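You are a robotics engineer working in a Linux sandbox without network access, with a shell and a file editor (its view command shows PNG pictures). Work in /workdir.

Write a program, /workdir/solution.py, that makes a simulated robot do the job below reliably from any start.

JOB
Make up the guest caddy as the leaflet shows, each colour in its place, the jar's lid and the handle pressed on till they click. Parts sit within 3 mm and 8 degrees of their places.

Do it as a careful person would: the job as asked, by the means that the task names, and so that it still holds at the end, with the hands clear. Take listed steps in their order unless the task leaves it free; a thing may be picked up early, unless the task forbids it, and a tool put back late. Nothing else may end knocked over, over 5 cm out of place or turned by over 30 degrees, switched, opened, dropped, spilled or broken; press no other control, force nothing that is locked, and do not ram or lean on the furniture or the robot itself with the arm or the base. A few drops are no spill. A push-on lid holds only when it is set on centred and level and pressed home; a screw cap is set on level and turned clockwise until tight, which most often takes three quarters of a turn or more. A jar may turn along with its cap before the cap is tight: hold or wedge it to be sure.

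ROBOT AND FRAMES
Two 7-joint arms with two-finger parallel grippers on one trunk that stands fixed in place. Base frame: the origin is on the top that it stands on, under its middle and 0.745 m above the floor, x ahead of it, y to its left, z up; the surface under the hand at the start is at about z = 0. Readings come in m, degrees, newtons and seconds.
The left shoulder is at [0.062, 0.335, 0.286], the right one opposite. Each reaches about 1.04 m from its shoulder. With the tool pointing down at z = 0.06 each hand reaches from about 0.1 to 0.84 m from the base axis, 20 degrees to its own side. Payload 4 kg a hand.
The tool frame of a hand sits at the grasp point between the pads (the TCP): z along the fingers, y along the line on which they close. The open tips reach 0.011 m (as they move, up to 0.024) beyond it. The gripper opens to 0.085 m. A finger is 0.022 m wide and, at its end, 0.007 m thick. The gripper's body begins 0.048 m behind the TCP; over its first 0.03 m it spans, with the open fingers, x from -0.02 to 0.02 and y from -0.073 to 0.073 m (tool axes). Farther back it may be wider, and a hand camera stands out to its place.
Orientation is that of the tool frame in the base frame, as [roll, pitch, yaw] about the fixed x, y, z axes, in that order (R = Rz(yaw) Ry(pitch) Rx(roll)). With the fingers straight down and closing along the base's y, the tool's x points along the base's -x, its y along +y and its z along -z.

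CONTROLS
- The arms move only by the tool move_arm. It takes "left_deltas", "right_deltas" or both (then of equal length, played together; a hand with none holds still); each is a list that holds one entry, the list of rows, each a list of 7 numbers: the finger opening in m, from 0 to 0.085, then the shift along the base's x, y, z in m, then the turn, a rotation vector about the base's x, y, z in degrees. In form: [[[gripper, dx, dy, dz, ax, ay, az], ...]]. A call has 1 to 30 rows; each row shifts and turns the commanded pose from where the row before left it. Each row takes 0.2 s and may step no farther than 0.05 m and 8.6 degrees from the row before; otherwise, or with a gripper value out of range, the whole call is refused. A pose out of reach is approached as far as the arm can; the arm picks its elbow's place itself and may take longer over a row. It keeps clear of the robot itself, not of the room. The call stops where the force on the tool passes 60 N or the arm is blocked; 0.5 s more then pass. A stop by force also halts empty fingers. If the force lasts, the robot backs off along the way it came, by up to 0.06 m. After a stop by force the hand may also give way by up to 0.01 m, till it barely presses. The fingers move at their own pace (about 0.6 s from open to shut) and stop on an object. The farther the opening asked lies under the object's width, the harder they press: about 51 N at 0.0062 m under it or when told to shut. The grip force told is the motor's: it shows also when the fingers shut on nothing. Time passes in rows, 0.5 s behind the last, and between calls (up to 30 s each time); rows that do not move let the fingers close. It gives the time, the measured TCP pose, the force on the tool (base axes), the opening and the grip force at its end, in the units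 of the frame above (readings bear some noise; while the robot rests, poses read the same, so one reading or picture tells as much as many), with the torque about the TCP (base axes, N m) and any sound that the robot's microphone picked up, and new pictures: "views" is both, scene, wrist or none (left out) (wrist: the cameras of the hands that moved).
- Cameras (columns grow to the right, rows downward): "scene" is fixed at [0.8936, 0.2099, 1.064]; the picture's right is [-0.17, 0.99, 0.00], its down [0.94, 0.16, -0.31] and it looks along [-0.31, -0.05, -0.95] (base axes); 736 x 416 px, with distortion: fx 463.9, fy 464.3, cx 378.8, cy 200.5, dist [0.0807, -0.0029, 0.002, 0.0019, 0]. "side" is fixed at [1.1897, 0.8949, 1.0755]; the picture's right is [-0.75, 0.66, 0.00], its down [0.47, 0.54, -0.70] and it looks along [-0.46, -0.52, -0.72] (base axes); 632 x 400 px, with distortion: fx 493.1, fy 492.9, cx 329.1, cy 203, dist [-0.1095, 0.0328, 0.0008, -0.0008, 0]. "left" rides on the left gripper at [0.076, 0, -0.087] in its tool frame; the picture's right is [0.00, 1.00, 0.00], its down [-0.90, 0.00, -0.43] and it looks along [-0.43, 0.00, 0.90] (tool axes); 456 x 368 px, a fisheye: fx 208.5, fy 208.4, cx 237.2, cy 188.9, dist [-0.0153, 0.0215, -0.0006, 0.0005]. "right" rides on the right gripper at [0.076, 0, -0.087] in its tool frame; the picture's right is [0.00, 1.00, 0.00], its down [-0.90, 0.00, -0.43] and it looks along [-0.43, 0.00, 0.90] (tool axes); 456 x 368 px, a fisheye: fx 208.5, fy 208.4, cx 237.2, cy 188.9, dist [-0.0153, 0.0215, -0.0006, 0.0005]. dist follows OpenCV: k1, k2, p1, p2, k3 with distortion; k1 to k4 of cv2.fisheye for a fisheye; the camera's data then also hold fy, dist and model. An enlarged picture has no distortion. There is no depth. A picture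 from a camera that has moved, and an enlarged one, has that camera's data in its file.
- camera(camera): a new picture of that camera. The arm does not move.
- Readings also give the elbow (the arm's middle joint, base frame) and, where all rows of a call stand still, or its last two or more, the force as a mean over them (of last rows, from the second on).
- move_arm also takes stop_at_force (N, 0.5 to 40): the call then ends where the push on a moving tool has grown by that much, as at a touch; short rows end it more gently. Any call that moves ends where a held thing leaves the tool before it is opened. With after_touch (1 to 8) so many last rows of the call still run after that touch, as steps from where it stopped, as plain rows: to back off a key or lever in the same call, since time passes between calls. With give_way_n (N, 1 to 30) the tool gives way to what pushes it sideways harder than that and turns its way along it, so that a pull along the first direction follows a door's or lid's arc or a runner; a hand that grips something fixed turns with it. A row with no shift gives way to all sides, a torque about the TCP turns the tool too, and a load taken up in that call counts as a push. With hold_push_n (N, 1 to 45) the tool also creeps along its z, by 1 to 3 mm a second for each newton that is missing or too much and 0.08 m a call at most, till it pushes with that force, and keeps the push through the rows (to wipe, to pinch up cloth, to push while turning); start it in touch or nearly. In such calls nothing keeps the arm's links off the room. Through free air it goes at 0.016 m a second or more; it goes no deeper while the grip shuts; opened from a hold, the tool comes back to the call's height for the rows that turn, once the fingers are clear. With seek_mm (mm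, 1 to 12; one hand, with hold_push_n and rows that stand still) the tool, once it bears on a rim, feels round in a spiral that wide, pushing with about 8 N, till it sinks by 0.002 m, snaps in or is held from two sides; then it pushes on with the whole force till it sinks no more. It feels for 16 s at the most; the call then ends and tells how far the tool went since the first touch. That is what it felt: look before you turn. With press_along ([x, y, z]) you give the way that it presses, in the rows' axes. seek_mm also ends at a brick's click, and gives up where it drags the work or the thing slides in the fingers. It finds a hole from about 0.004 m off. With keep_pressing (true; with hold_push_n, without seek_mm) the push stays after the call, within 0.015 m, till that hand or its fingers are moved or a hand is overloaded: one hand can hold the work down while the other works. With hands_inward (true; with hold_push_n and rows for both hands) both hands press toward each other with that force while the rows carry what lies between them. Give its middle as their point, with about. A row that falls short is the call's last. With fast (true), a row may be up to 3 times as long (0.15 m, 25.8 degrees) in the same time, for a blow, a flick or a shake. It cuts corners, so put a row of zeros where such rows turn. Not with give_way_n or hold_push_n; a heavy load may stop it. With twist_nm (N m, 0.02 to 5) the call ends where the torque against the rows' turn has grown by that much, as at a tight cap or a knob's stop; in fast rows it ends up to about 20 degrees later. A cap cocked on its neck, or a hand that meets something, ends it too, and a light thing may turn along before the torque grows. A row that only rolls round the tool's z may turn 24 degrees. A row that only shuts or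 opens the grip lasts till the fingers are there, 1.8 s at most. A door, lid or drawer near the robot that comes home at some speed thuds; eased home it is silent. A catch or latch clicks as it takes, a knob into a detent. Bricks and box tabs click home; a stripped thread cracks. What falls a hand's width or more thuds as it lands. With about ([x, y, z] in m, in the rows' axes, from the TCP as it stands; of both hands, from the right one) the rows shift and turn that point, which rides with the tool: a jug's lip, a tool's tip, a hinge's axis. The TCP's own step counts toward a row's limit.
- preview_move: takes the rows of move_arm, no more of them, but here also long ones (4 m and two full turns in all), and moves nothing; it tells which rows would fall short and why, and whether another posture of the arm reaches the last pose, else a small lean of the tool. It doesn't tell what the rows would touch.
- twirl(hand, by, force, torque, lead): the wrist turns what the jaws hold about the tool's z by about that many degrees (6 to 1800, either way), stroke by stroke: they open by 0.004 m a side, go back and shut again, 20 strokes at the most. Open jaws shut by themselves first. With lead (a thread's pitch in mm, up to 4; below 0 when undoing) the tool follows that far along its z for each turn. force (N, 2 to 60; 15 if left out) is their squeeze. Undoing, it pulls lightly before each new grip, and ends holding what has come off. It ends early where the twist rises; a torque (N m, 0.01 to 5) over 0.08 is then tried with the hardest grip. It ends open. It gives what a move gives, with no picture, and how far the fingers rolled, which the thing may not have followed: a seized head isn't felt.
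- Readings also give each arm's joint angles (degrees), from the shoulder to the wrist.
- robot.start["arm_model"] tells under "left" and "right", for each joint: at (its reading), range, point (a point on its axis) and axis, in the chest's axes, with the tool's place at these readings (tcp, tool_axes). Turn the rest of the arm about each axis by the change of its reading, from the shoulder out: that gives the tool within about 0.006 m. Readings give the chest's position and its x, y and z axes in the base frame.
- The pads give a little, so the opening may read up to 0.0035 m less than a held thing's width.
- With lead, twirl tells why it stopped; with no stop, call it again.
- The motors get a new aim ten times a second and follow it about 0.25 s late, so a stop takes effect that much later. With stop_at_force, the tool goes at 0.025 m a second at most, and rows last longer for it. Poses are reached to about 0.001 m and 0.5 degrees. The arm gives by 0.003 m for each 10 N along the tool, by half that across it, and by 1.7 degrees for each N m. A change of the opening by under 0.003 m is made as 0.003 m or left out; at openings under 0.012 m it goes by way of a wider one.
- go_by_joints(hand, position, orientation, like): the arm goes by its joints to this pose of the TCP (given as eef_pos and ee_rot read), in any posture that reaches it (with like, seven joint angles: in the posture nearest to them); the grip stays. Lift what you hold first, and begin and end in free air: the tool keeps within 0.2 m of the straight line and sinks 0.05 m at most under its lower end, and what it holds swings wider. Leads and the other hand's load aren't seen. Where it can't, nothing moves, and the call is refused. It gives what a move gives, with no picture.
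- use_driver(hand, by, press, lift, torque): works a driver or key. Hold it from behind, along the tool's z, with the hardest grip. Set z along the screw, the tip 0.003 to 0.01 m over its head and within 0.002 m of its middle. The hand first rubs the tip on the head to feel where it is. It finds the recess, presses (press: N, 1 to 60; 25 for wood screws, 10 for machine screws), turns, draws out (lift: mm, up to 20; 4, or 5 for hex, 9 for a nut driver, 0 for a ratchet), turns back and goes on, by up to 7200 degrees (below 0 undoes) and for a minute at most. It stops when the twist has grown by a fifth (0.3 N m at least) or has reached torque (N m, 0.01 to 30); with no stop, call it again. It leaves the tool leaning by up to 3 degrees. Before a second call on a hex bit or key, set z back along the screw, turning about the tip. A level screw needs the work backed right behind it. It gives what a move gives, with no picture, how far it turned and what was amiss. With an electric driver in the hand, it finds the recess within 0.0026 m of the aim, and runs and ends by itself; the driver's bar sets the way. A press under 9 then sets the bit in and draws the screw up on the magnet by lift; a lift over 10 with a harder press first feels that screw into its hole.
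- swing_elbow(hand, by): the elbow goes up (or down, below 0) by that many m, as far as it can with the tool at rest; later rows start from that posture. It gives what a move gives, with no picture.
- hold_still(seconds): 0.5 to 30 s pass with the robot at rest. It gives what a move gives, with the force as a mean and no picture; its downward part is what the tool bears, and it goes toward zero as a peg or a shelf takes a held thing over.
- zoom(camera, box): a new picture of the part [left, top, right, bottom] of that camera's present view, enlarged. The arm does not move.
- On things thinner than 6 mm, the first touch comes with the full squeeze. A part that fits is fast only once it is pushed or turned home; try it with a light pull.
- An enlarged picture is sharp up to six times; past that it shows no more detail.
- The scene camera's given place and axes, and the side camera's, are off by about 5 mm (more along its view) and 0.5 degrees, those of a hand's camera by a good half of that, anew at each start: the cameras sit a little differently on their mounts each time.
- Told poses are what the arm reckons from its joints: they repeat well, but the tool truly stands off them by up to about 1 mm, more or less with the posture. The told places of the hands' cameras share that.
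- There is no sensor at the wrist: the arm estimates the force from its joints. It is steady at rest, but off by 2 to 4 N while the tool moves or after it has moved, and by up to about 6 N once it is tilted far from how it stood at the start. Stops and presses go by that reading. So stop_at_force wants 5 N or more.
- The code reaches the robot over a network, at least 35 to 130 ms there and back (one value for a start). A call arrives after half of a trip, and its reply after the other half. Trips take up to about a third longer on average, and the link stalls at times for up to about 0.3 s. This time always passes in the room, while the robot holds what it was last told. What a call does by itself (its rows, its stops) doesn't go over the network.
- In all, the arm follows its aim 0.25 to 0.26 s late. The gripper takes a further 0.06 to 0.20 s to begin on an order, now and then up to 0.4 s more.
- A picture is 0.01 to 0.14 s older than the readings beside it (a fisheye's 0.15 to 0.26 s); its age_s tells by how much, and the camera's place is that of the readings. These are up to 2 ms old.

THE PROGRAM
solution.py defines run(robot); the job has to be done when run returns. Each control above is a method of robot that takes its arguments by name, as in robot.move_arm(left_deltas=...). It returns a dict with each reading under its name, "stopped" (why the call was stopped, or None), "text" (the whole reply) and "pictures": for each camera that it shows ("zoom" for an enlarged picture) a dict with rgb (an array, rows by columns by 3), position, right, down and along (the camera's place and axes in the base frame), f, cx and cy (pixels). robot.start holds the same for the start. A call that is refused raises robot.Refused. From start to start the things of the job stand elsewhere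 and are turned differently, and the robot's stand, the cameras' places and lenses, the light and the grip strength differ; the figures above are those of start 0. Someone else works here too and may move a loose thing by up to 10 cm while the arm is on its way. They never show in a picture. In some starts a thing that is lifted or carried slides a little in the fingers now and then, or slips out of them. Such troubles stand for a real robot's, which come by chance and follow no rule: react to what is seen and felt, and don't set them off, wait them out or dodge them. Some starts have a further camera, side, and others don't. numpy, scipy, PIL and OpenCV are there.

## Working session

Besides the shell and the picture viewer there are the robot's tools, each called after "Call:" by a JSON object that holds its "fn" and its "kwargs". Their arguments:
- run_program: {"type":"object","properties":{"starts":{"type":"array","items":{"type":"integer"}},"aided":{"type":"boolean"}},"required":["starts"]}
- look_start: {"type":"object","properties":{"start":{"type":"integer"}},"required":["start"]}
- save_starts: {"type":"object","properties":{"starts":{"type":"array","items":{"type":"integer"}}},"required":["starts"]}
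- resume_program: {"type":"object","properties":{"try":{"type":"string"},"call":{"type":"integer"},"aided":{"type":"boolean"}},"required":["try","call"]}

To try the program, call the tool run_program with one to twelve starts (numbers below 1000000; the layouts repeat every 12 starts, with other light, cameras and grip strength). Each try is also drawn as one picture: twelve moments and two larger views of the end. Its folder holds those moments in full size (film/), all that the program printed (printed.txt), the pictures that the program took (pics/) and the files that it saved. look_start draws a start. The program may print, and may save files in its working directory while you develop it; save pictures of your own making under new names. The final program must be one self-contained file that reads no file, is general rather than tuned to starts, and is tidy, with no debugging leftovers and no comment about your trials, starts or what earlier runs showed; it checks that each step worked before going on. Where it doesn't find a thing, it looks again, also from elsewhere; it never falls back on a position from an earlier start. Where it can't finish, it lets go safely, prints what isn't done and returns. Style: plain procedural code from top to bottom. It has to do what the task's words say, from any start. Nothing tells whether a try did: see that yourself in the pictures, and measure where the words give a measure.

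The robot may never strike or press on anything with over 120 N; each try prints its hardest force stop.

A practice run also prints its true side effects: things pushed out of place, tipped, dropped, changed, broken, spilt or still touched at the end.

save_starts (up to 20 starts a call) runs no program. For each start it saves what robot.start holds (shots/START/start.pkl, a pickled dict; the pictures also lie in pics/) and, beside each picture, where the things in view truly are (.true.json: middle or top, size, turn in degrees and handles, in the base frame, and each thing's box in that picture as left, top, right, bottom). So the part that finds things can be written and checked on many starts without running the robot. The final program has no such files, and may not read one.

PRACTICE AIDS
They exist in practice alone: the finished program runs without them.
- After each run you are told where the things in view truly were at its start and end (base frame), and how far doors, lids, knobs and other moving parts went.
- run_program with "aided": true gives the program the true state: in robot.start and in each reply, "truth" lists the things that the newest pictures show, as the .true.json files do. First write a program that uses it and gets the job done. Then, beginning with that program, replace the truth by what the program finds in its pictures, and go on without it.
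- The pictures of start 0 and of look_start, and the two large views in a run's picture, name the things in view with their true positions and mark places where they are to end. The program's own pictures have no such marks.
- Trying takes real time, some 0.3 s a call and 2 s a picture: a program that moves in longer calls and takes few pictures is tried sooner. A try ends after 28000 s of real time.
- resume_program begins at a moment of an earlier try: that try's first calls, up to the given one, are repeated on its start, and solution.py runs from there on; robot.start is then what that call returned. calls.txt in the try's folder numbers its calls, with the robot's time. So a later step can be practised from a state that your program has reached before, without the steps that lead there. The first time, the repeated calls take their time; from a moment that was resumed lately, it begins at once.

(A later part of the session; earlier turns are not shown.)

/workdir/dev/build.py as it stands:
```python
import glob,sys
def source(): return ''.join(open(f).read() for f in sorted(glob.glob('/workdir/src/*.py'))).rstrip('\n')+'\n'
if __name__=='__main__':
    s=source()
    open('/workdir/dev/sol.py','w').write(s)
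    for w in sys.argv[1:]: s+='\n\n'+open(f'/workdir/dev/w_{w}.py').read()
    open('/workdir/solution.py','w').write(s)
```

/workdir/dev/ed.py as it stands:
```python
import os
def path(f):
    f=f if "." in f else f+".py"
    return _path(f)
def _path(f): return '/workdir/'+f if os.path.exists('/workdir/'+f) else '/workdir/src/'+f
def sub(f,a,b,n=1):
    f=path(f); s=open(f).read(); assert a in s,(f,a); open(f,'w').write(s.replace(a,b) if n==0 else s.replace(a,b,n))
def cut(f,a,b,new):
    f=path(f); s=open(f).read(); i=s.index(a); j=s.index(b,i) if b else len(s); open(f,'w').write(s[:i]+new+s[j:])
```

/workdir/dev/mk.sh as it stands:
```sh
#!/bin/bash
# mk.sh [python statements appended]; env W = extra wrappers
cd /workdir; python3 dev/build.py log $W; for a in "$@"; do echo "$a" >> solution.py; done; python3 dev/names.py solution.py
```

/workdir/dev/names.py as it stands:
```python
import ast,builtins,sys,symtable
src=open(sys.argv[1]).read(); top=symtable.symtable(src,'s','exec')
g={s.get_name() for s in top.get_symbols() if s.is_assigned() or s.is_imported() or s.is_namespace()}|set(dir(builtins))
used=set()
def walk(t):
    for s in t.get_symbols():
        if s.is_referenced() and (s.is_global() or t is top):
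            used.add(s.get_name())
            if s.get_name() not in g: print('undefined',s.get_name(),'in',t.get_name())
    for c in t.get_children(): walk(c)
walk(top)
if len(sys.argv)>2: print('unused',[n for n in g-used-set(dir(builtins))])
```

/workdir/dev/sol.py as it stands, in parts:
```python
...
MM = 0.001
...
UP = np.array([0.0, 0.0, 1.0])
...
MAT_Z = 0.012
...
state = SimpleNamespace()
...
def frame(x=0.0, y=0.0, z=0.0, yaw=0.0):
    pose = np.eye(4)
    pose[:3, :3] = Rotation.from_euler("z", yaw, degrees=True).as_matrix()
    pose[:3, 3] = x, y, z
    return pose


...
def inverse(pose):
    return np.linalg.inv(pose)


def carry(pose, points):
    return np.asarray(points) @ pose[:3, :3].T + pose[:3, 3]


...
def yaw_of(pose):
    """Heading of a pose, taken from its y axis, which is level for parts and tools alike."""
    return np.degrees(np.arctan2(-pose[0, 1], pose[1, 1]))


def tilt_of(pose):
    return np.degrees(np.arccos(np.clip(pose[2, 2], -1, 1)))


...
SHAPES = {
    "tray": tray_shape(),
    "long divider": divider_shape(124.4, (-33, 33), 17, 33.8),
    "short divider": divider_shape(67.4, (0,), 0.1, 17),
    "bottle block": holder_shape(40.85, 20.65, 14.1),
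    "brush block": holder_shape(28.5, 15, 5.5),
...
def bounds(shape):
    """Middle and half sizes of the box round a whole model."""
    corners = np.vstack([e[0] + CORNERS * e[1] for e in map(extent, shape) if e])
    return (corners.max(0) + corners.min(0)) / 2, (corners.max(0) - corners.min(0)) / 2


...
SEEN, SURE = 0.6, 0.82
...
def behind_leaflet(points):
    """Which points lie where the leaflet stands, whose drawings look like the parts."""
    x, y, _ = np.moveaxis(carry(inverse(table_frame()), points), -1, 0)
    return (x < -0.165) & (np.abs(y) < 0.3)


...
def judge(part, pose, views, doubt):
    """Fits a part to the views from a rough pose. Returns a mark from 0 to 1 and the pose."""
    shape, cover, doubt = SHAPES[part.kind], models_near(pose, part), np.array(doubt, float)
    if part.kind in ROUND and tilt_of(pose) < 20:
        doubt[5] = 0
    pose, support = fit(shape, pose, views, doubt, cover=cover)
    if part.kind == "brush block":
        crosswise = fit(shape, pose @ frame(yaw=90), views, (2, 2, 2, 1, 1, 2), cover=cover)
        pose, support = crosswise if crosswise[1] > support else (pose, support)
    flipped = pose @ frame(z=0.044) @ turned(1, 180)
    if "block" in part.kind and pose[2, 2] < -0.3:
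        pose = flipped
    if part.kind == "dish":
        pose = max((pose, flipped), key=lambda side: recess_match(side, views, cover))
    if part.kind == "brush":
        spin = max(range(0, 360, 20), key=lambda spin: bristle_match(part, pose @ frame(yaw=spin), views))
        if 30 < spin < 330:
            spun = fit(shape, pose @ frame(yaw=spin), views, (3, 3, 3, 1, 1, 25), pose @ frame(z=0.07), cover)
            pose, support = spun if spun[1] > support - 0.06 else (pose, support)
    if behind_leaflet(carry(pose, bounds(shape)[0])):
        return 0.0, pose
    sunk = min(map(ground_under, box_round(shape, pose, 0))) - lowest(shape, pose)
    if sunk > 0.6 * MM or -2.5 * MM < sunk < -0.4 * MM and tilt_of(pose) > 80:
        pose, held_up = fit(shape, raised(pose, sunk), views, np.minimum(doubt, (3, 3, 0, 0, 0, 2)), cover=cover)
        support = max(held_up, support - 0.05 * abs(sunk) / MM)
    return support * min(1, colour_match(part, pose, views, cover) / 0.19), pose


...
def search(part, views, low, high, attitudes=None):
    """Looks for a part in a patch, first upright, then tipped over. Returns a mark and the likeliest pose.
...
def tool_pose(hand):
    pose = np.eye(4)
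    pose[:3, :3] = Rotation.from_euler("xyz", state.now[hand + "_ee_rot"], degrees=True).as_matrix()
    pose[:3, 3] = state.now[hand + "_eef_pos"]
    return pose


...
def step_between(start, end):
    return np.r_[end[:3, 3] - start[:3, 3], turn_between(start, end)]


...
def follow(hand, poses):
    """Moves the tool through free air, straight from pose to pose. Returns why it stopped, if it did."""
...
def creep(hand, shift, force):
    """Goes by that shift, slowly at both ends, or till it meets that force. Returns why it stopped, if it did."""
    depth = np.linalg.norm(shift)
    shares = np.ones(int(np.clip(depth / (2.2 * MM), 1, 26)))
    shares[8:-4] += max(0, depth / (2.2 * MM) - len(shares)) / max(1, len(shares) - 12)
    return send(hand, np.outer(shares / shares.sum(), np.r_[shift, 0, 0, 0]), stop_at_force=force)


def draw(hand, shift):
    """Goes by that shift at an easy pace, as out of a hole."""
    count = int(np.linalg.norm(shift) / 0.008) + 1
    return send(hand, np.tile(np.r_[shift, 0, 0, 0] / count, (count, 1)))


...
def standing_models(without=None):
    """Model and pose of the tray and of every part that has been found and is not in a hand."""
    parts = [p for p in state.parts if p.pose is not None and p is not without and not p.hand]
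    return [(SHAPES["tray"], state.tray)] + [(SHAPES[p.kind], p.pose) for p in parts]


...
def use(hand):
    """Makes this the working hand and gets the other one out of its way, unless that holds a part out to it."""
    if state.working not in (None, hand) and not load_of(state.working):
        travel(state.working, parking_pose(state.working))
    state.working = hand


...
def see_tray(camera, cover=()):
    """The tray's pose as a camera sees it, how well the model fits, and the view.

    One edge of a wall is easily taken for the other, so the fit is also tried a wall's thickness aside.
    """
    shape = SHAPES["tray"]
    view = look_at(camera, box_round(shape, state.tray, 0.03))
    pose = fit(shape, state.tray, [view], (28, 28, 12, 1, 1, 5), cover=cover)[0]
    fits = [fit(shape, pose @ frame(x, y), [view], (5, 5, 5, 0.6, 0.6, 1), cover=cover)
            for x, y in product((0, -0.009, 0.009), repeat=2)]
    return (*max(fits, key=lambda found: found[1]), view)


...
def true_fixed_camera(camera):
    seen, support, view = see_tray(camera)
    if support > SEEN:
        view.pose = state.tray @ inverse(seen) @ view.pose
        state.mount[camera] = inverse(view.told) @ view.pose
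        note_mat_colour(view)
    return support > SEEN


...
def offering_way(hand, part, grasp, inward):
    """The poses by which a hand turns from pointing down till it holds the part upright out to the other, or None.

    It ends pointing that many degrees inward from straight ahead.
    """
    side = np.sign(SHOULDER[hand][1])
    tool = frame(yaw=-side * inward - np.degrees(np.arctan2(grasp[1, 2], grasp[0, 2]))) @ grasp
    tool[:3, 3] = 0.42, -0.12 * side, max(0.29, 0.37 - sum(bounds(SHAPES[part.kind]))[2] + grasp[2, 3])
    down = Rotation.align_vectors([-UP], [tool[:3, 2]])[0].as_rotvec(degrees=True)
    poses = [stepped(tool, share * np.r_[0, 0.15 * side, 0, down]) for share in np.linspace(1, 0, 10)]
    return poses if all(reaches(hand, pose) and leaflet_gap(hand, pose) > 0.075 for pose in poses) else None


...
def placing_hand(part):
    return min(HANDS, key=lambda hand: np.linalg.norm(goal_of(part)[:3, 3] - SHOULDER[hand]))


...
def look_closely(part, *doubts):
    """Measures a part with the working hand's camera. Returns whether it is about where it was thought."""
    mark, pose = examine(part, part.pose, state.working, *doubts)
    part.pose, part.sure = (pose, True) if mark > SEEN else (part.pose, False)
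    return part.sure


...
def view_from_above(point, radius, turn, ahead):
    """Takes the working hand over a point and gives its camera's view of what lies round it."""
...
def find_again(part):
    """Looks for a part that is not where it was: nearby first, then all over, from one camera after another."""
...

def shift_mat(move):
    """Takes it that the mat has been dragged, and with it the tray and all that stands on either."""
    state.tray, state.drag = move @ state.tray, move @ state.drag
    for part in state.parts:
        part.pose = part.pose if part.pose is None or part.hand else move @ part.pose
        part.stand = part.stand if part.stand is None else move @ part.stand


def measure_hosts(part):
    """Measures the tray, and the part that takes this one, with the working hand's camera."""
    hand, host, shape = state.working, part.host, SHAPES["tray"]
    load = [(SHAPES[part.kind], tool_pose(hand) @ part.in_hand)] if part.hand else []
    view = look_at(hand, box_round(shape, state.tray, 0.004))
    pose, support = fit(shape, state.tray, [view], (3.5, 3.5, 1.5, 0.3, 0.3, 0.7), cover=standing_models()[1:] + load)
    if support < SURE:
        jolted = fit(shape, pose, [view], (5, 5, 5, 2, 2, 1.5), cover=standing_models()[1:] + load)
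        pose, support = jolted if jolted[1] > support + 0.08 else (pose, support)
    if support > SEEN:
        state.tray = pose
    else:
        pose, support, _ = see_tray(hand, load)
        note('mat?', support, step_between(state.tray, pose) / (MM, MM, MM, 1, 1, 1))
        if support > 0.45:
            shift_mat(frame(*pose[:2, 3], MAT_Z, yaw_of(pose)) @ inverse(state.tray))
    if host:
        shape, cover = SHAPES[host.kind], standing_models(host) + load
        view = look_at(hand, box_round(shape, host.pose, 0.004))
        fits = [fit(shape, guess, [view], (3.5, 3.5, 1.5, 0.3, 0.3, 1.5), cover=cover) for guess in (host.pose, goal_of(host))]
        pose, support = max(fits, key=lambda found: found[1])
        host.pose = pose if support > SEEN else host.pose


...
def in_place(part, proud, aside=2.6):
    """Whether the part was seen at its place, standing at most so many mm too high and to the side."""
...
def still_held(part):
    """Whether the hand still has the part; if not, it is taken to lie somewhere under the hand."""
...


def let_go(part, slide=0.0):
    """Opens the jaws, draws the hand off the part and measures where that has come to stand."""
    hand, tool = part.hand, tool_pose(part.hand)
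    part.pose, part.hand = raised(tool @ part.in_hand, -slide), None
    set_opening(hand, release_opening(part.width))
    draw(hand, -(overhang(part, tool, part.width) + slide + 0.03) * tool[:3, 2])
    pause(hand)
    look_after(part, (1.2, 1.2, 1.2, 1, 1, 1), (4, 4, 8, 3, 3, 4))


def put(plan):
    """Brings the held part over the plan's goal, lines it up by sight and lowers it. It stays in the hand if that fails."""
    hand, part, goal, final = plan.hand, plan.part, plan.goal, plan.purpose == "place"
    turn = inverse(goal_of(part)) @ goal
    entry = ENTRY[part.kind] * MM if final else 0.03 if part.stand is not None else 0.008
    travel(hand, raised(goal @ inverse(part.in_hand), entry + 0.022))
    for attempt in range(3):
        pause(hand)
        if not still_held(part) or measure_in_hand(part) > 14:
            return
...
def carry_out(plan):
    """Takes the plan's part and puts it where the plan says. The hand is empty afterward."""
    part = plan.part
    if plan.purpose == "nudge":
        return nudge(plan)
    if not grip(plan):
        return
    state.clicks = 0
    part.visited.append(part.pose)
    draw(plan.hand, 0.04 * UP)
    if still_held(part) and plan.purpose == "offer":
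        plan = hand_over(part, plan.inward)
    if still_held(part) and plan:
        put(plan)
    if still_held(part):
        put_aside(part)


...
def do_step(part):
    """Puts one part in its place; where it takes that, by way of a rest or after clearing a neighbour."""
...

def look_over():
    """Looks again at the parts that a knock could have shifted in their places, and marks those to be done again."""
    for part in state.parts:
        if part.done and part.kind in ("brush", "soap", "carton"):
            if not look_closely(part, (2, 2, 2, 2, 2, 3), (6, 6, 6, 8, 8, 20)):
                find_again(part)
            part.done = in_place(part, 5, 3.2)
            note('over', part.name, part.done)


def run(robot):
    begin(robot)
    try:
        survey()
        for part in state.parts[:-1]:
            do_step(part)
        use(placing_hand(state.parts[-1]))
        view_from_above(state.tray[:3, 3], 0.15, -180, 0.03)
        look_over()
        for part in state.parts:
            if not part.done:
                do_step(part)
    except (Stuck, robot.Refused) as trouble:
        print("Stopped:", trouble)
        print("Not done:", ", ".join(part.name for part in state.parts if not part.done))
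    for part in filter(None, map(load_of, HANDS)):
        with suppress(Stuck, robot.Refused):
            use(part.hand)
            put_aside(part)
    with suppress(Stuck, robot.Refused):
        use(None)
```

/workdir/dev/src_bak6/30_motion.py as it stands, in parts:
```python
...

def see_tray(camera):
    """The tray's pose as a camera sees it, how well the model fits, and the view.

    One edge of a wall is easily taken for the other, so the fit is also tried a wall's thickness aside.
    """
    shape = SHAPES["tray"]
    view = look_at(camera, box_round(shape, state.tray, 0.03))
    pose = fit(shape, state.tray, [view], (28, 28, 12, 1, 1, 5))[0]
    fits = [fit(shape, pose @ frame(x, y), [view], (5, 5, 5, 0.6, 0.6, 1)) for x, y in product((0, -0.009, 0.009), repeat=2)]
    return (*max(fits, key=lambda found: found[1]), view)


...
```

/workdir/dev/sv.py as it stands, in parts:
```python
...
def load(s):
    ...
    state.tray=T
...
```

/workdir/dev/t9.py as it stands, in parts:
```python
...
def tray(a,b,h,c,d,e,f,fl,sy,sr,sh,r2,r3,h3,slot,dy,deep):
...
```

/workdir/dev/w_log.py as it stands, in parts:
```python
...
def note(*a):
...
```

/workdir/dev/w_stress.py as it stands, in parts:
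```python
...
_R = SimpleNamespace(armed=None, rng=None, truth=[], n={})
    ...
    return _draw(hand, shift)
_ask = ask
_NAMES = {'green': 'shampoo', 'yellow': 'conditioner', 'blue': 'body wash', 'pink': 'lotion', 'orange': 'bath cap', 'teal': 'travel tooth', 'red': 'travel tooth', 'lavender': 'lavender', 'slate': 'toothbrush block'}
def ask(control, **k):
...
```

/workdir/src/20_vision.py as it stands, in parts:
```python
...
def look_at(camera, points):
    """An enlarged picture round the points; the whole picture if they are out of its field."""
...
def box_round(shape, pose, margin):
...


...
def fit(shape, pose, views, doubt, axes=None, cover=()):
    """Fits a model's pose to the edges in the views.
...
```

```bash
cd /workdir/dev && cat > e2.py <<'EOF'
from ed import *
# 1 lift by feel
sub('50_job','''def let_go(part, slide=0.0):''','''def let_go(part, slide=0.0):''')
sub('50_job','''def put(plan):
''','''def lift(part):
    """Raises the part that has just been taken.

    Legs or a shaft that lean in their holes would bind, so they are set upright and drawn by feel, or left if they stick.
    """
    hand = part.hand
    if part.kind not in ("brush", "handle") or tilt_of(part.pose) > 30:
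        return draw(hand, 0.04 * UP)
    if 1 < tilt_of(part.pose) < 6:
        follow(hand, [frame(*part.pose[:3, 3], yaw_of(part.pose)) @ inverse(part.in_hand)])
    height = tool_pose(hand)[2, 3]
    for _ in range(4):
        if not creep(hand, (height + 0.04 - tool_pose(hand)[2, 3]) * UP, 8) or not still_held(part):
            return
        note('bound', part.name, (tool_pose(hand)[2, 3] - height) / MM, state.now[hand + '_force'])
    creep(hand, (height - tool_pose(hand)[2, 3]) * UP, 8)
    let_go(part)


def put(plan):
''')
sub('50_job','''    draw(plan.hand, 0.04 * UP)
    if still_held(part) and plan.purpose''','''    lift(part)
    if still_held(part) and plan.purpose''')
# 2
sub('25_find','''    if behind_leaflet(carry(pose, bounds(shape)[0])):''','''    if not part.hand and behind_leaflet(carry(pose, bounds(shape)[0])):''')
# 3
sub('40_plan','''    down = Rotation.align_vectors([-UP], [tool[:3, 2]])[0]''','''    tool[0, 3] += max(0, tool[0, 3] - 0.1 - box_round(SHAPES[part.kind], tool @ inverse(grasp), 0)[:, 0].min())
    down = Rotation.align_vectors([-UP], [tool[:3, 2]])[0]''')
# 4
cut('45_look','''    if support > SEEN:
        state.tray = pose
    else:
        pose, support, _ = see_tray(hand, load)''','''    if host:
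        shape, cover''','''    if support > SEEN:
        state.tray = pose
    if support < 0.78:
        follow_mat(load, max(0.75, support + 0.15))
''')
sub('45_look','''def shift_mat(move):
    """Takes it that the mat has been dragged, and with it the tray and all that stands on either."""
    state.tray, state.drag = move @ state.tray, move @ state.drag
''','''def follow_mat(load, least):
    """Seeks the tray all round its place. If it fits that well elsewhere, the mat has been dragged with all that is on it."""
    shape, contents = SHAPES["tray"], standing_models()[1:]
    view = look_at(state.working, box_round(shape, state.tray, 0.05))
    moves = [state.tray @ frame(x, y) @ inverse(state.tray) for x, y in product(np.linspace(-0.08, 0.08, 9), repeat=2)]
    pose, support = max((fit(shape, move @ state.tray, [view], (12, 12, 3, 0.5, 0.5, 5),
                             cover=[(model, move @ place) for model, place in contents] + load) for move in moves),
                        key=lambda found: found[1])
    note('mat?', support, least, step_between(state.tray, pose) / (MM, MM, MM, 1, 1, 1))
    if support < least:
        return
    move = frame(*pose[:2, 3], MAT_Z, yaw_of(pose)) @ inverse(state.tray)
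    state.tray, state.drag = move @ state.tray, move @ state.drag
''')
EOF
python3 e2.py; sed -n '/^def box_round/,/^def edge_profiles/p' ../src/20_vision.py; sed -n '/^def look_at(/,/^def box_round/p' ../src/20_vision.py; grep -n "see_tray" ../src/*; sed -n '/^def fit/,$p' ../src/20_vision.py
```

```text
def box_round(shape, pose, margin):
    middle, half = bounds(shape)
    return carry(pose, middle + CORNERS * (half + margin))


# ---------------------------------------------------------------- fitting a model to pictures

STEPS = 41


def edge_profiles(shape, pose, views, reach, cover):
def look_at(camera, points):
    """An enlarged picture round the points; the whole picture if they are out of its field."""
    lens = state.robot.start["pictures"][camera]
    told = tool_pose(camera) @ state.seat[camera] if camera in HANDS else told_pose(lens)
    where = project(lens, told @ state.mount[camera], points)
    size = np.array(lens["rgb"].shape[1::-1])
    low, high = np.clip(where.min(0) - 2, 0, size), np.clip(where.max(0) + 2, 0, size)
    if (high - low).min() < 4:
        return look(camera)
    grow = np.maximum(size.max() / 6 - (high - low), 0) / 2
    box = np.r_[np.maximum(low - grow, 0), np.minimum(high + grow, size)]
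    ask("zoom", camera=camera, box=box.tolist())
    return make_view(camera, state.now["pictures"]["zoom"])


def box_round(shape, pose, margin):
../src/30_motion.py:280:def see_tray(camera, cover=()):
../src/30_motion.py:301:        fits.append(see_tray(hand))
../src/30_motion.py:328:    seen, support, view = see_tray(camera)
../src/50_job.py:362:    seen = see_tray("scene")[0]
def fit(shape, pose, views, doubt, axes=None, cover=()):
    """Fits a model's pose to the edges in the views.

    doubt is how far the pose may be off: three shifts (mm) and three turns (degrees), in the
    axes and about the origin of the frame axes (by default level, at the model's middle).
    Returns the pose and the share of the visible outline that lies on an edge.
    """
    doubt = np.array(doubt) * np.repeat([MM, DEG], 3) + 1e-7
    middle, half = bounds(shape)
    axes = frame(*carry(pose, middle)) if axes is None else axes
    start, moved = inverse(axes) @ pose, np.zeros(6)
    draws = np.random.default_rng(0).uniform(-1, 1, (1500, 6))
    draws *= np.linspace(0, 1, len(draws))[:, None] ** 0.2
    spread = max(doubt[:3].max(), doubt[3:].max() * half.max())
    scales = [0.5 ** k for k in range(7) if spread * 0.5 ** k > 0.7 * MM]
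    support = 0.0
    for scale in scales + [0, 0, 0]:
        reach = max(1.5 * spread * scale, 1.6 * MM)
        profiles = edge_profiles(shape, pose, views, reach, cover)
        if not profiles or len(profiles[0]) < 12:
            return pose, 0.0
        points, across, strength, pixel = profiles
        across = across @ axes[:3, :3]
        effect = np.c_[across, np.cross(carry(inverse(axes), points) - moved[:3], across)]
        level = strength / (strength + 10)
        rows = np.arange(len(points))
        if scale:
            some = rows[::1 + len(rows) // 500]
            level = cv2.GaussianBlur(level, (0, 1), 1.5)
            step = np.zeros(6)
            for share in (1, 0.5, 0.25):
                tries = step + draws * doubt * scale * share
                index = np.rint((tries @ effect[some].T / reach + 1) * (STEPS // 2)).astype(int)
                score = level[some, np.clip(index, 0, STEPS - 1)].mean(1)
                step = tries[np.argmax(score - 0.01 * (((moved + tries) / doubt) ** 2).sum(1))]
        else:
            offsets = np.linspace(-reach, reach, STEPS)
            peaks = (strength >= np.roll(strength, 1, 1)) & (strength > np.roll(strength, -1, 1))
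            peaks[:, [0, -1]] = False
            slack = np.maximum(pixel, 0.25 * MM)
            best = (peaks * level * np.exp(-0.5 * (offsets / (slack[:, None] + 0.4 * MM)) ** 2)).argmax(1)
            real = peaks[rows, best] & (strength[rows, best] > 4)
            weight, step = real * level[rows, best] / slack ** 2, np.zeros(6)
            for _ in range(4):
                miss = offsets[best] - effect @ step
                trust = weight / (1 + (miss / slack) ** 2) / 10
                normal = effect.T @ (effect * trust[:, None]) + np.diag(4 / doubt ** 2)
                step = np.linalg.solve(normal, effect.T @ (trust * offsets[best]) - 4 * moved / doubt ** 2)
            support = np.mean(real & (np.abs(miss) < slack + 0.15 * MM))
        turn = Rotation.from_rotvec(step[3:]) * Rotation.from_rotvec(moved[3:])
        moved = np.r_[moved[:3] + step[:3], turn.as_rotvec()]
        pose = axes @ twist(moved) @ start
    return pose, support
```

```bash
cd /workdir/dev && cat > e3.py <<'EOF'
from ed import *
sub('30_motion','def see_tray(camera, cover=()):','def see_tray(camera):')
sub('30_motion','(28, 28, 12, 1, 1, 5), cover=cover)[0]','(28, 28, 12, 1, 1, 5))[0]')
sub('30_motion','''(5, 5, 5, 0.6, 0.6, 1), cover=cover)
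            for x, y in''','''(5, 5, 5, 0.6, 0.6, 1)) for x, y in''')
cut('50_job','def look_over():','def run(robot):','''def look_over():
    """Looks again at the parts that a knock could have shifted in their places, and puts those right."""
    loose = [part for part in state.parts if part.kind in ("brush", "soap", "carton")]
    use(placing_hand(state.parts[-1]))
    view_from_above(state.tray[:3, 3], 0.15, -180, 0.03)
    for part in loose:
        if not look_closely(part, (2, 2, 2, 2, 2, 3), (6, 6, 6, 8, 8, 20)):
            find_again(part)
        part.done = in_place(part, 5, 3.2)
        note('over', part.name, part.done)
    for part in loose:
        if not part.done:
            do_step(part)


''')
cut('50_job','''        use(placing_hand(state.parts[-1]))
        view_from_above(state.tray[:3, 3], 0.15, -180, 0.03)
        look_over()''','''    except (Stuck, robot.Refused) as trouble''','''        look_over()
        do_step(state.parts[-1])
        look_over()
''')
EOF
python3 e3.py; sed -n '/^def look_over/,$p' ../src/50_job.py
python3 - <<'EOF'
s=open('/workdir/dev/w_stress.py').read()
s=s.replace("_ask = ask\n","""_lift = lift
def lift(part):
    if _R.armed == 'lift' and part.kind in ('brush', 'handle'): return draw(part.hand, 0.04 * UP)
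    return _lift(part)
_look_over = look_over
def look_over():
    if not ONLY: _look_over()
_ask = ask
""")
open('/workdir/dev/w_stress.py','w').write(s)
EOF
python3 build.py log; python3 names.py sol.py; cp final_047.py ../solution.py; ls ../runs | tail -40
```

```text
def look_over():
    """Looks again at the parts that a knock could have shifted in their places, and puts those right."""
    loose = [part for part in state.parts if part.kind in ("brush", "soap", "carton")]
    use(placing_hand(state.parts[-1]))
    view_from_above(state.tray[:3, 3], 0.15, -180, 0.03)
    for part in loose:
        if not look_closely(part, (2, 2, 2, 2, 2, 3), (6, 6, 6, 8, 8, 20)):
            find_again(part)
        part.done = in_place(part, 5, 3.2)
        note('over', part.name, part.done)
    for part in loose:
        if not part.done:
            do_step(part)


def run(robot):
    begin(robot)
    try:
        survey()
        for part in state.parts[:-1]:
            do_step(part)
        look_over()
        do_step(state.parts[-1])
        look_over()
    except (Stuck, robot.Refused) as trouble:
        print("Stopped:", trouble)
        print("Not done:", ", ".join(part.name for part in state.parts if not part.done))
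    for part in filter(None, map(load_of, HANDS)):
        with suppress(Stuck, robot.Refused):
            use(part.hand)
            put_aside(part)
    with suppress(Stuck, robot.Refused):
        use(None)
undefined note in search
undefined note in mould
undefined note in travel
undefined note in true_hand_camera
undefined dump in look_round
undefined note in find_again
undefined note in notice_moves
undefined note in follow_mat
undefined note in close_on
undefined note in still_held
undefined note in lift
undefined note in put
undefined note in hand_over
undefined note in press_home
undefined note in do_step
undefined note in survey
undefined note in look_over
041_start1033
041_start1034
041_start1035
041_start1036
041_start1037
041_start1038
041_start1039
042_start1034
042_start1038
042_start1040
042_start1041
042_start1043
042_start1049
043_start1034
043_start1040
043_start1041
043_start1049
044_start1040
044_start1041
044_start1049
045_start1034
045_start1040
045_start1041
045_start1043
045_start1049
046_start1034
047_start61
047_start62
047_start63
047_start64
047_start65
047_start66
047_start67
047_start68
047_start69
047_start70
047_start71
047_start72
048_start72
049_start72
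```

```bash
cd /workdir/dev && cat > t42.py <<'EOF'
from ld import *
import re,os
cv2.setNumThreads(1)
rows=[]
for f in sorted(glob.glob('/workdir/runs/0[34]*/log.txt')):
    d=os.path.dirname(f)
    for l in open(f):
        m=re.search(r'fit (\d+) measure_hosts tray ([\d.]+)',l)
        if m and float(m[2])<.79 and os.path.exists(f'{d}/fits/{int(m[1]):03d}.pkl'): rows.append((d,int(m[1]),float(m[2])))
print(len(rows))
for d,k,s in rows[:26]:
    name,pose,v,doubt,axes,cover,T=pickle.load(open(f'{d}/fits/{k:03d}.pkl','rb'))
    v=SimpleNamespace(**v); v.lens['rgb']=cv2.imdecode(v.lens['rgb'],1); v.soft=cv2.GaussianBlur(16*np.sqrt(np.asarray(v.lens['rgb'],np.float32)+8),(0,0),.8)
    out=[]
    for x,y in product(np.linspace(-.08,.08,9),repeat=2):
        mv=pose@frame(x,y)@inverse(pose)
        P,sup=fit(SHAPES['tray'],mv@pose,[v],(12,12,3,.5,.5,5),cover=[(m,mv@p) for m,p in cover[:-1]]+list(cover[-1:]))
        out.append((sup,np.linalg.norm((P-T)[:2,3])/MM))
    out=np.array(out); near=out[out[:,1]<3]; far=out[out[:,1]>=3]
    print(os.path.basename(d),k,s,'near',near[:,0].max(initial=0).round(2),'far',far[far[:,0].argmax()].round(2),flush=True)
EOF
timeout 570 python3 t42.py
```

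```text
4
034_start1025 97 0.77 near 0.79 far [ 0.68 11.21]
036_start41 39 0.72 near 0.67 far [0.8  3.53]
036_start41 43 0.76 near 0.84 far [0.66 7.31]
036_start41 316 0.76 near 0.75 far [  0.78 121.59]
```

```bash
cd /workdir/dev && python3 - <<'EOF'
from ed import *
sub('45_look','box_round(shape, state.tray, 0.05))\n    moves','box_round(shape, state.tray, 0.06))\n    moves')
sub('45_look','np.linspace(-0.08, 0.08, 9)','np.linspace(-0.06, 0.06, 7)')
EOF
cd /workdir && W=stress dev/mk.sh "RATE=0; FORCE={'handle':['lift','lift']}; ONLY=[18]"; tail -3 solution.py
```

```text
        pickle.dump({k: v for k, v in vars(state).items() if k not in ('robot', 'now')}, open(f'failed_{state.parts.index(part):02d}.pkl', 'wb'))
        if 'divider' in part.kind: raise
RATE=0; FORCE={'handle':['lift','lift']}; ONLY=[18]
```

Call:
{"fn": "run_program", "kwargs": {"starts": [1056,1058,1061,1063], "aided": true}}

```text
start 1056: the program ran to its end; ended at 306 s after 171 calls; force stops 0; side effects: none; picture: runs/050_start1056/film.png
truly, at the start (base frame, m): long divider middle [0.668, 0.21, 0.029], turned 90.0 degrees; short divider middle [0.605, -0.045, 0.029], turned 90.0 degrees; short divider middle [0.605, 0.465, 0.029], turned 90.0 degrees; bottle block middle [0.437, 0.005, 0.034], turned 90.0 degrees; bottle block middle [0.437, 0.415, 0.034], turned 90.0 degrees; toothbrush block middle [0.437, -0.095, 0.034], turned 90.0 degrees; soap dish middle [0.667, -0.11, 0.034], turned 174.0 degrees; lavender soap middle [0.665, -0.03, 0.023], turned 90.0 degrees; travel shampoo bottle middle [0.562, -0.194, 0.054], turned 146.0 degrees; travel conditioner bottle middle [0.688, 0.553, 0.054], turned 137.0 degrees; travel body wash bottle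 middle [0.644, -0.179, 0.054], turned -74.0 degrees; travel lotion bottle middle [0.492, -0.188, 0.054], turned -65.0 degrees; travel toothbrush middle [0.428, 0.554, 0.076], turned 90.0 degrees; travel toothbrush middle [0.478, 0.602, 0.076], turned 90.0 degrees; bath cap carton middle [0.437, 0.502, 0.047], turned 90.0 degrees; nail kit carton middle [0.522, 0.406, 0.047], turned 90.0 degrees
truly, at the end (base frame, m): long divider middle [0.668, 0.21, 0.029], turned 90.0 degrees; short divider middle [0.605, -0.045, 0.029], turned 90.0 degrees; short divider middle [0.605, 0.465, 0.029], turned 90.0 degrees; bottle block middle [0.437, 0.005, 0.034], turned 90.0 degrees; bottle block middle [0.437, 0.415, 0.034], turned 90.0 degrees; toothbrush block middle [0.437, -0.095, 0.034], turned 90.0 degrees; soap dish middle [0.667, -0.11, 0.034], turned 174.0 degrees; lavender soap middle [0.665, -0.03, 0.023], turned 90.0 degrees; travel shampoo bottle middle [0.562, -0.194, 0.054], turned 146.0 degrees; travel conditioner bottle middle [0.688, 0.553, 0.054], turned 137.0 degrees; travel body wash bottle middle [0.644, -0.179, 0.054], turned -74.0 degrees; travel lotion bottle middle [0.492, -0.188, 0.054], turned -65.0 degrees; travel toothbrush middle [0.428, 0.554, 0.076], turned 90.0 degrees; travel toothbrush middle [0.478, 0.602, 0.076], turned 90.0 degrees; bath cap carton middle [0.437, 0.502, 0.047], turned 90.0 degrees; nail kit carton middle [0.522, 0.406, 0.047], turned 90.0 degrees

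start 1058: the program ran to its end; ended at 346 s after 200 calls; force stops 0; side effects: none; picture: runs/050_start1058/film.png
truly, at the start (base frame, m): long divider middle [0.55, -0.041, 0.029], turned 45.0 degrees; short divider middle [0.325, -0.177, 0.029], turned 45.0 degrees; short divider middle [0.686, 0.184, 0.029], turned 45.0 degrees; bottle block middle [0.242, -0.023, 0.034], turned 45.0 degrees; bottle block middle [0.572, 0.325, 0.034], turned 59.0 degrees; toothbrush block middle [0.171, -0.093, 0.034], turned 45.0 degrees; soap dish middle [0.295, -0.09, 0.034], turned 45.0 degrees; lavender soap middle [0.356, -0.235, 0.023], turned 93.0 degrees; travel shampoo bottle middle [0.316, -0.298, 0.054], turned 28.0 degrees; travel conditioner bottle middle [0.771, 0.259, 0.054], turned -121.0 degrees; travel body wash bottle middle [0.188, -0.163, 0.054], turned 76.0 degrees; travel lotion bottle middle [0.267, -0.177, 0.054], turned -179.0 degrees; travel toothbrush middle [0.624, 0.372, 0.076], turned 45.0 degrees; travel toothbrush middle [0.693, 0.371, 0.076], turned 45.0 degrees; bath cap carton middle [0.784, 0.175, 0.047], turned -132.0 degrees; nail kit carton middle [0.585, 0.201, 0.047], turned 45.0 degrees
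truly, at the end (base frame, m): long divider middle [0.549, -0.04, 0.029], turned 45.0 degrees; short divider middle [0.325, -0.177, 0.029], turned 45.0 degrees; short divider middle [0.685, 0.185, 0.029], turned 45.0 degrees; bottle block middle [0.241, -0.023, 0.034], turned 45.0 degrees; bottle block middle [0.57, 0.325, 0.034], turned 59.0 degrees; toothbrush block middle [0.17, -0.093, 0.034], turned 45.0 degrees; soap dish middle [0.294, -0.09, 0.034], turned 45.0 degrees; lavender soap middle [0.355, -0.235, 0.023], turned 93.0 degrees; travel shampoo bottle middle [0.316, -0.298, 0.054], turned 28.0 degrees; travel conditioner bottle middle [0.769, 0.26, 0.054], turned -121.0 degrees; travel body wash bottle middle [0.188, -0.163, 0.054], turned 76.0 degrees; travel lotion bottle middle [0.266, -0.177, 0.054], turned -179.0 degrees; travel toothbrush middle [0.622, 0.373, 0.076], turned 45.0 degrees; travel toothbrush middle [0.691, 0.371, 0.076], turned 45.0 degrees; bath cap carton middle [0.783, 0.176, 0.047], turned -132.0 degrees; nail kit carton middle [0.584, 0.202, 0.047], turned 45.0 degrees

start 1061: the program ran to its end; ended at 296 s after 156 calls; force stops 0; side effects: none; picture: runs/050_start1061/film.png
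truly, at the start (base frame, m): long divider middle [0.585, -0.076, 0.029], turned 45.0 degrees; short divider middle [0.361, -0.212, 0.029], turned 45.0 degrees; short divider middle [0.721, 0.148, 0.029], turned 45.0 degrees; bottle block middle [0.277, -0.058, 0.034], turned 45.0 degrees; bottle block middle [0.567, 0.232, 0.034], turned 45.0 degrees; toothbrush block middle [0.206, -0.129, 0.034], turned 45.0 degrees; soap dish middle [0.33, -0.125, 0.034], turned 45.0 degrees; lavender soap middle [0.4, -0.29, 0.023], turned -113.0 degrees; travel shampoo bottle middle [0.272, -0.254, 0.054], turned -49.0 degrees; travel conditioner bottle middle [0.702, 0.289, 0.054], turned 145.0 degrees; travel body wash bottle middle [0.195, -0.201, 0.054], turned -110.0 degrees; travel lotion bottle middle [0.329, -0.322, 0.054], turned 169.0 degrees; travel toothbrush middle [0.659, 0.337, 0.076], turned 45.0 degrees; travel toothbrush middle [0.728, 0.335, 0.076], turned 45.0 degrees; bath cap carton middle [0.629, 0.293, 0.047], turned 45.0 degrees; nail kit carton middle [0.621, 0.165, 0.047], turned 45.0 degrees
truly, at the end (base frame, m): long divider middle [0.585, -0.076, 0.029], turned 45.0 degrees; short divider middle [0.361, -0.212, 0.029], turned 45.0 degrees; short divider middle [0.721, 0.148, 0.029], turned 45.0 degrees; bottle block middle [0.277, -0.058, 0.034], turned 45.0 degrees; bottle block middle [0.567, 0.232, 0.034], turned 45.0 degrees; toothbrush block middle [0.206, -0.129, 0.034], turned 45.0 degrees; soap dish middle [0.33, -0.125, 0.034], turned 45.0 degrees; lavender soap middle [0.4, -0.29, 0.023], turned -113.0 degrees; travel shampoo bottle middle [0.272, -0.254, 0.054], turned -49.0 degrees; travel conditioner bottle middle [0.702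, 0.289, 0.054], turned 145.0 degrees; travel body wash bottle middle [0.195, -0.201, 0.054], turned -110.0 degrees; travel lotion bottle middle [0.329, -0.322, 0.054], turned 169.0 degrees; travel toothbrush middle [0.659, 0.337, 0.076], turned 45.0 degrees; travel toothbrush middle [0.728, 0.335, 0.076], turned 45.0 degrees; bath cap carton middle [0.629, 0.293, 0.047], turned 45.0 degrees; nail kit carton middle [0.621, 0.165, 0.047], turned 45.0 degrees

start 1063: the program ran to its end; ended at 2490 s after 1260 calls; force stops 0; side effects: none; picture: runs/050_start1063/film.png
truly, at the start (base frame, m): long divider middle [0.668, 0.21, 0.029], turned 90.0 degrees; short divider middle [0.605, -0.045, 0.029], turned 90.0 degrees; short divider middle [0.605, 0.465, 0.029], turned 90.0 degrees; bottle block middle [0.437, 0.005, 0.034], turned 90.0 degrees; bottle block middle [0.437, 0.415, 0.034], turned 90.0 degrees; toothbrush block middle [0.602, -0.171, 0.034], turned -110.0 degrees; soap dish middle [0.522, -0.005, 0.034], turned 90.0 degrees; lavender soap middle [0.66, -0.083, 0.023], turned 73.0 degrees; travel shampoo bottle middle [0.52, -0.185, 0.054], turned 163.0 degrees; travel conditioner bottle middle [0.555, 0.579, 0.054], turned 122.0 degrees; travel body wash bottle middle [0.479, -0.119, 0.054], turned 125.0 degrees; travel lotion bottle middle [0.525, -0.095, 0.054], turned 90.0 degrees; travel toothbrush middle [0.428, 0.554, 0.076], turned 90.0 degrees; travel toothbrush middle [0.478, 0.602, 0.076], turned 90.0 degrees; bath cap carton middle [0.516, 0.402, 0.047], turned 130.0 degrees; nail kit carton middle [0.671, 0.527, 0.047], turned -114.0 degrees
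truly, at the end (base frame, m): long divider middle [0.668, 0.21, 0.029], turned 90.0 degrees; short divider middle [0.605, -0.045, 0.029], turned 90.0 degrees; short divider middle [0.605, 0.465, 0.029], turned 90.0 degrees; bottle block middle [0.437, 0.005, 0.034], turned 90.0 degrees; bottle block middle [0.437, 0.415, 0.034], turned 90.0 degrees; toothbrush block middle [0.602, -0.171, 0.034], turned -110.0 degrees; soap dish middle [0.522, -0.005, 0.034], turned 90.0 degrees; lavender soap middle [0.66, -0.083, 0.023], turned 73.0 degrees; travel shampoo bottle middle [0.52, -0.185, 0.054], turned 163.0 degrees; travel conditioner bottle middle [0.555, 0.579, 0.054], turned 122.0 degrees; travel body wash bottle middle [0.479, -0.119, 0.054], turned 125.0 degrees; travel lotion bottle middle [0.525, -0.095, 0.054], turned 90.0 degrees; travel toothbrush middle [0.428, 0.554, 0.076], turned 90.0 degrees; travel toothbrush middle [0.478, 0.602, 0.076], turned 90.0 degrees; bath cap carton middle [0.516, 0.402, 0.047], turned 130.0 degrees; nail kit carton middle [0.671, 0.527, 0.047], turned -114.0 degrees
```

```bash
cd /workdir && cp solution.py dev/last_stress.py && cp dev/final_047.py solution.py; for s in 1056 1058 1061; do echo "== $s"; cat runs/050_start$s/printed.txt | tail -3; sed -n '/STEP handle/,$p' runs/050_start$s/log.txt | grep -v "   at \|press \|search\|mould" | cut -c1-190; done
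```

```text
== 1056
[79] STEP handle t 115.3 real 266
[79] plan handle place left 0.018 0.031 15.2269
[88]    fit 2 grip handle 0.94 [-0.81  0.49 -0.42 -0.01 -0.22  0.01]
[93] grip 17.6 23.0 7.0
[96] DROP handle
[96] LOST handle [-122.38   -0.81   40.76   -0.17   -0.1    -0.19]
[100]    fit 3 look_round handle 0.92 [ 0.06 -0.34 -0.61 -0.13  0.08  0.13]
[100]    fit 4 look_round handle 0.88 [-0.    0.03 -0.   -0.   -0.   -0.02]
[100] find_again handle 0.8818 [-123.15    0.28    0.31   -0.13    0.08    0.09]
[100] plan handle place left 0.018 0.031 15.727
[107]    fit 5 grip handle 0.89 [-0.09  0.15 -0.52  0.13 -0.13 -0.1 ]
[115] grip 17.6 22.9 7.0
[118] DROP handle
[118] LOST handle [-123.15    0.18   40.     -0.02    0.1    -0.02]
[122]    fit 6 look_round handle 0.8 [-5.03 -0.48 -0.57 -0.07  0.11  0.04]
[122]    fit 7 look_round handle 0.77 [-0.12 -0.04 -0.   -0.    0.   -0.05]
[123] find_again handle 0.8605 [-129.01   -0.06    0.23   -0.58   -0.13 -179.9 ]
[123] plan handle place left 0.018 0.031 15.7261
[130]    fit 8 grip handle 0.77 [ 0.77  1.47 -0.93  0.43 -0.56 -0.06]
[130]    fit 9 grip handle 0.75 [-0.45 -0.82 -0.   -0.    0.   -0.21]
[130]    fit 10 grip handle 0.85 [ 3.2   2.6  -1.13  1.02 -1.64  0.02]
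[130]    fit 11 grip handle 0.84 [-0.89  0.83 -0.    0.   -0.    0.07]
[138] grip 17.6 23.4 7.0
[143]    fit 12 measure_in_hand handle 0.79 [ 0.74  0.41  0.62  1.06 -0.48  0.18]
[143]    fit 13 measure_in_hand handle 0.93 [0.46 0.46 5.63 0.63 0.06 0.24]
[144]    fit 14 measure_hosts tray 0.9 [-0.12  0.01 -0.11 -0.    0.01 -0.02]
[150]   ! move_arm ['stopped in row 20 (left hand): touch']
[150] put handle short 0.1642 slide 0.0 off [ 0.61  0.19  0.16 -0.03 -0.04  0.02] [0.6, -2.5, -0.3]
[154]    fit 15 look_after handle 0.96 [-0.38 -0.14  0.03 -0.02  0.01  0.04]
[159]   ! move_arm ['stopped in row 5 (left hand): touch']
[166]   ! move_arm ['heard: snap']
[166] felt proud -0.1041
[168] PLACE handle True [ 0.33 -0.03  0.2 ] in tray [ 0.33 -0.03  8.2 ]
[171] END real 559
== 1058
[79] STEP handle t 115.0 real 267
[79] plan handle place right 0.018 0.031 15.3239
[88]    fit 2 grip handle 0.9 [ 1.53  0.72 -0.34  0.01  0.03  0.58]
[88]    fit 3 grip handle 0.9 [ 0.11  0.14 -0.    0.    0.    0.07]
[96] grip 17.7 32.7 7.0
[99] DROP handle
[99] LOST handle [-123.08    0.73   40.76   -0.04    0.4    -0.02]
[107]    fit 4 look_round handle 0.75 [-4.41  0.07 -0.37 -0.04 -0.77  1.21]
[108] find_again handle 0.848 [-129.07    0.54    0.04    0.01   -0.08   -1.03]
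[108] plan handle place left 0.018 0.031 15.71
[115]    fit 5 grip handle 0.76 [ 1.34  0.22 -0.67 -0.05 -0.5   1.2 ]
[115]    fit 6 grip handle 0.84 [-0.41  0.27 -0.    0.   -0.    0.28]
[123] grip 17.7 33.2 7.0
[126] DROP handle
[126] LOST handle [-127.95    1.24   40.28   -0.18   -0.6     0.22]
[130]    fit 7 look_round handle 0.81 [-1.69 -0.38 -0.32  0.45  0.29  1.1 ]
[130]    fit 8 look_round handle 0.76 [ 0.01 -0.24 -0.    0.    0.    0.01]
[131] find_again handle 0.978 [-130.28   -0.25    0.22    0.09    0.11    0.2 ]
[131] plan handle place left 0.018 0.031 15.7129
[138]    fit 9 grip handle 0.82 [ 0.04  0.   -0.41 -0.12 -0.16  0.3 ]
[146] grip 17.1 33.0 7.0
[147]   ! move_arm ['stopped in row 3 (left hand): touch']
[147] bound handle 0.0 [0.0, 1.1, 0.7]
[148]   ! move_arm ['stopped in row 3 (left hand): touch']
[148] bound handle 0.1 [-0.2, 1.2, 0.7]
[149]   ! move_arm ['stopped in row 3 (left hand): touch']
[149] bound handle 0.1 [-0.3, 1.2, 0.5]
[150]   ! move_arm ['stopped in row 3 (left hand): touch']
[150] bound handle 0.1 [-0.5, 1.0, -0.4]
[155]    fit 10 look_after handle 0.78 [-0.23  0.08 -0.13  0.03 -0.21  0.23]
[155]    fit 11 look_after handle 0.84 [ 3.89 -1.66 -1.84 -0.52 -1.93  0.07]
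[155]    fit 12 look_after handle 0.81 [-0.56  0.19 -0.   -0.   -0.   -0.24]
[155] plan handle place left 0.018 0.031 15.7111
[162]    fit 13 grip handle 0.73 [ 1.47 -0.29 -0.62  0.03 -0.63  0.05]
[162]    fit 14 grip handle 0.84 [-0.35  0.32 -0.    0.   -0.    0.2 ]
[170] grip 17.1 33.1 7.0
[171]   ! move_arm ['stopped in row 4 (left hand): touch']
[171] bound handle 2.1 [-1.4, -2.2, -1.8]
[172]   ! move_arm ['stopped in row 4 (left hand): touch']
[172] bound handle 2.4 [-1.1, -1.0, -1.8]
[176]    fit 15 measure_in_hand handle 0.93 [ 0.2  -0.27  0.2  -2.16 -0.38 -0.09]
[177]    fit 16 measure_hosts tray 0.95 [-1.12  0.06  0.01 -0.   -0.01  0.12]
[183]   ! move_arm ['stopped in row 17 (left hand): touch']
[183] put handle short 4.1523 slide 0.0 off [ 0.68 -0.35  4.15 -0.08 -0.    0.32] [-0.4, 0.4, -0.6]
[187]    fit 17 look_after handle 0.91 [-0.12  0.01 -0.14 -0.07 -0.3  -0.18]
[196]   ! move_arm ['heard: snap']
[196] felt proud -0.3241
[198] PLACE handle True [ 0.61 -0.42  4.02] in tray [ 0.73  0.13 12.02]
[200] END real 613
== 1061
[75] STEP handle t 125.3 real 259
[75] plan handle place right 0.018 0.031 15.3261
[83]    fit 2 grip handle 0.84 [-2.95 -0.22 -0.43 -0.08  0.07 -0.15]
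[83]    fit 3 grip handle 0.79 [ 0.04  0.03 -0.   -0.    0.    0.01]
[83]    fit 4 grip handle 0.85 [-3.42 -0.28 -0.73 -0.08  0.24 -0.16]
[83]    fit 5 grip handle 0.79 [ 0.16  0.05 -0.   -0.    0.    0.01]
[86] grip 17.5 25.6 7.0
[89] DROP handle
[89] LOST handle [-124.73   -0.64   40.08   -0.13    0.1    -0.24]
[93]    fit 6 look_round handle 0.82 [-1.21 -0.11 -0.42  0.17  0.32  0.24]
[93]    fit 7 look_round handle 0.81 [-0.02 -0.04 -0.    0.    0.   -0.03]
[94] find_again handle 0.9008 [-126.2    -0.4     0.03    0.      0.36   -0.06]
[94] plan handle place right 0.018 0.031 15.8246
[101]    fit 8 grip handle 0.83 [ 0.72  0.32 -0.38 -0.07 -0.07 -0.25]
[105] grip 17.5 25.8 7.0
[108] DROP handle
[108] LOST handle [-125.28   -0.17   40.2     0.05    0.2    -0.26]
[112]    fit 9 look_round handle 0.86 [-0.81  0.16 -0.5   0.01  0.5   0.21]
[112] find_again handle 0.8571 [-126.29    0.08   -0.5     0.01    0.5    -0.1 ]
[112] plan handle place right 0.018 0.031 15.8235
[119]    fit 10 grip handle 0.82 [ 0.2   1.53 -0.05  0.3  -0.16  0.14]
[119]    fit 11 grip handle 0.84 [ 0.21  0.2  -0.    0.   -0.   -0.01]
[127] grip 17.5 25.3 7.0
[131]    fit 12 measure_in_hand handle 0.72 [ 0.25 -0.25  0.5  -0.14  0.07 -0.19]
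[131]    fit 13 measure_in_hand handle 0.84 [-0.26  0.02  2.38 -0.29 -0.13  0.09]
[132]    fit 14 measure_hosts tray 0.91 [-2.52 -0.33 -0.14  0.    0.   -0.08]
[137]   ! move_arm ['stopped in row 19 (right hand): touch']
[137] put handle short 2.3773 slide 0.0 off [ 0.42  0.53  2.38 -0.07 -0.06  0.08] [0.5, -1.2, 1.1]
[141]    fit 15 look_after handle 0.78 [-0.14 -0.19 -0.08 -0.    0.1  -0.07]
[141]    fit 16 look_after handle 0.89 [-0.61 -1.47 -1.18 -0.4   0.27 -0.11]
[146]   ! move_arm ['stopped in row 5 (right hand): touch']
[152]   ! move_arm ['heard: snap']
[152] felt proud 0.2289
[154] PLACE handle True [-0.91 -0.24  1.19] in tray [-0.48 -0.81  9.19]
[156] END real 514
```

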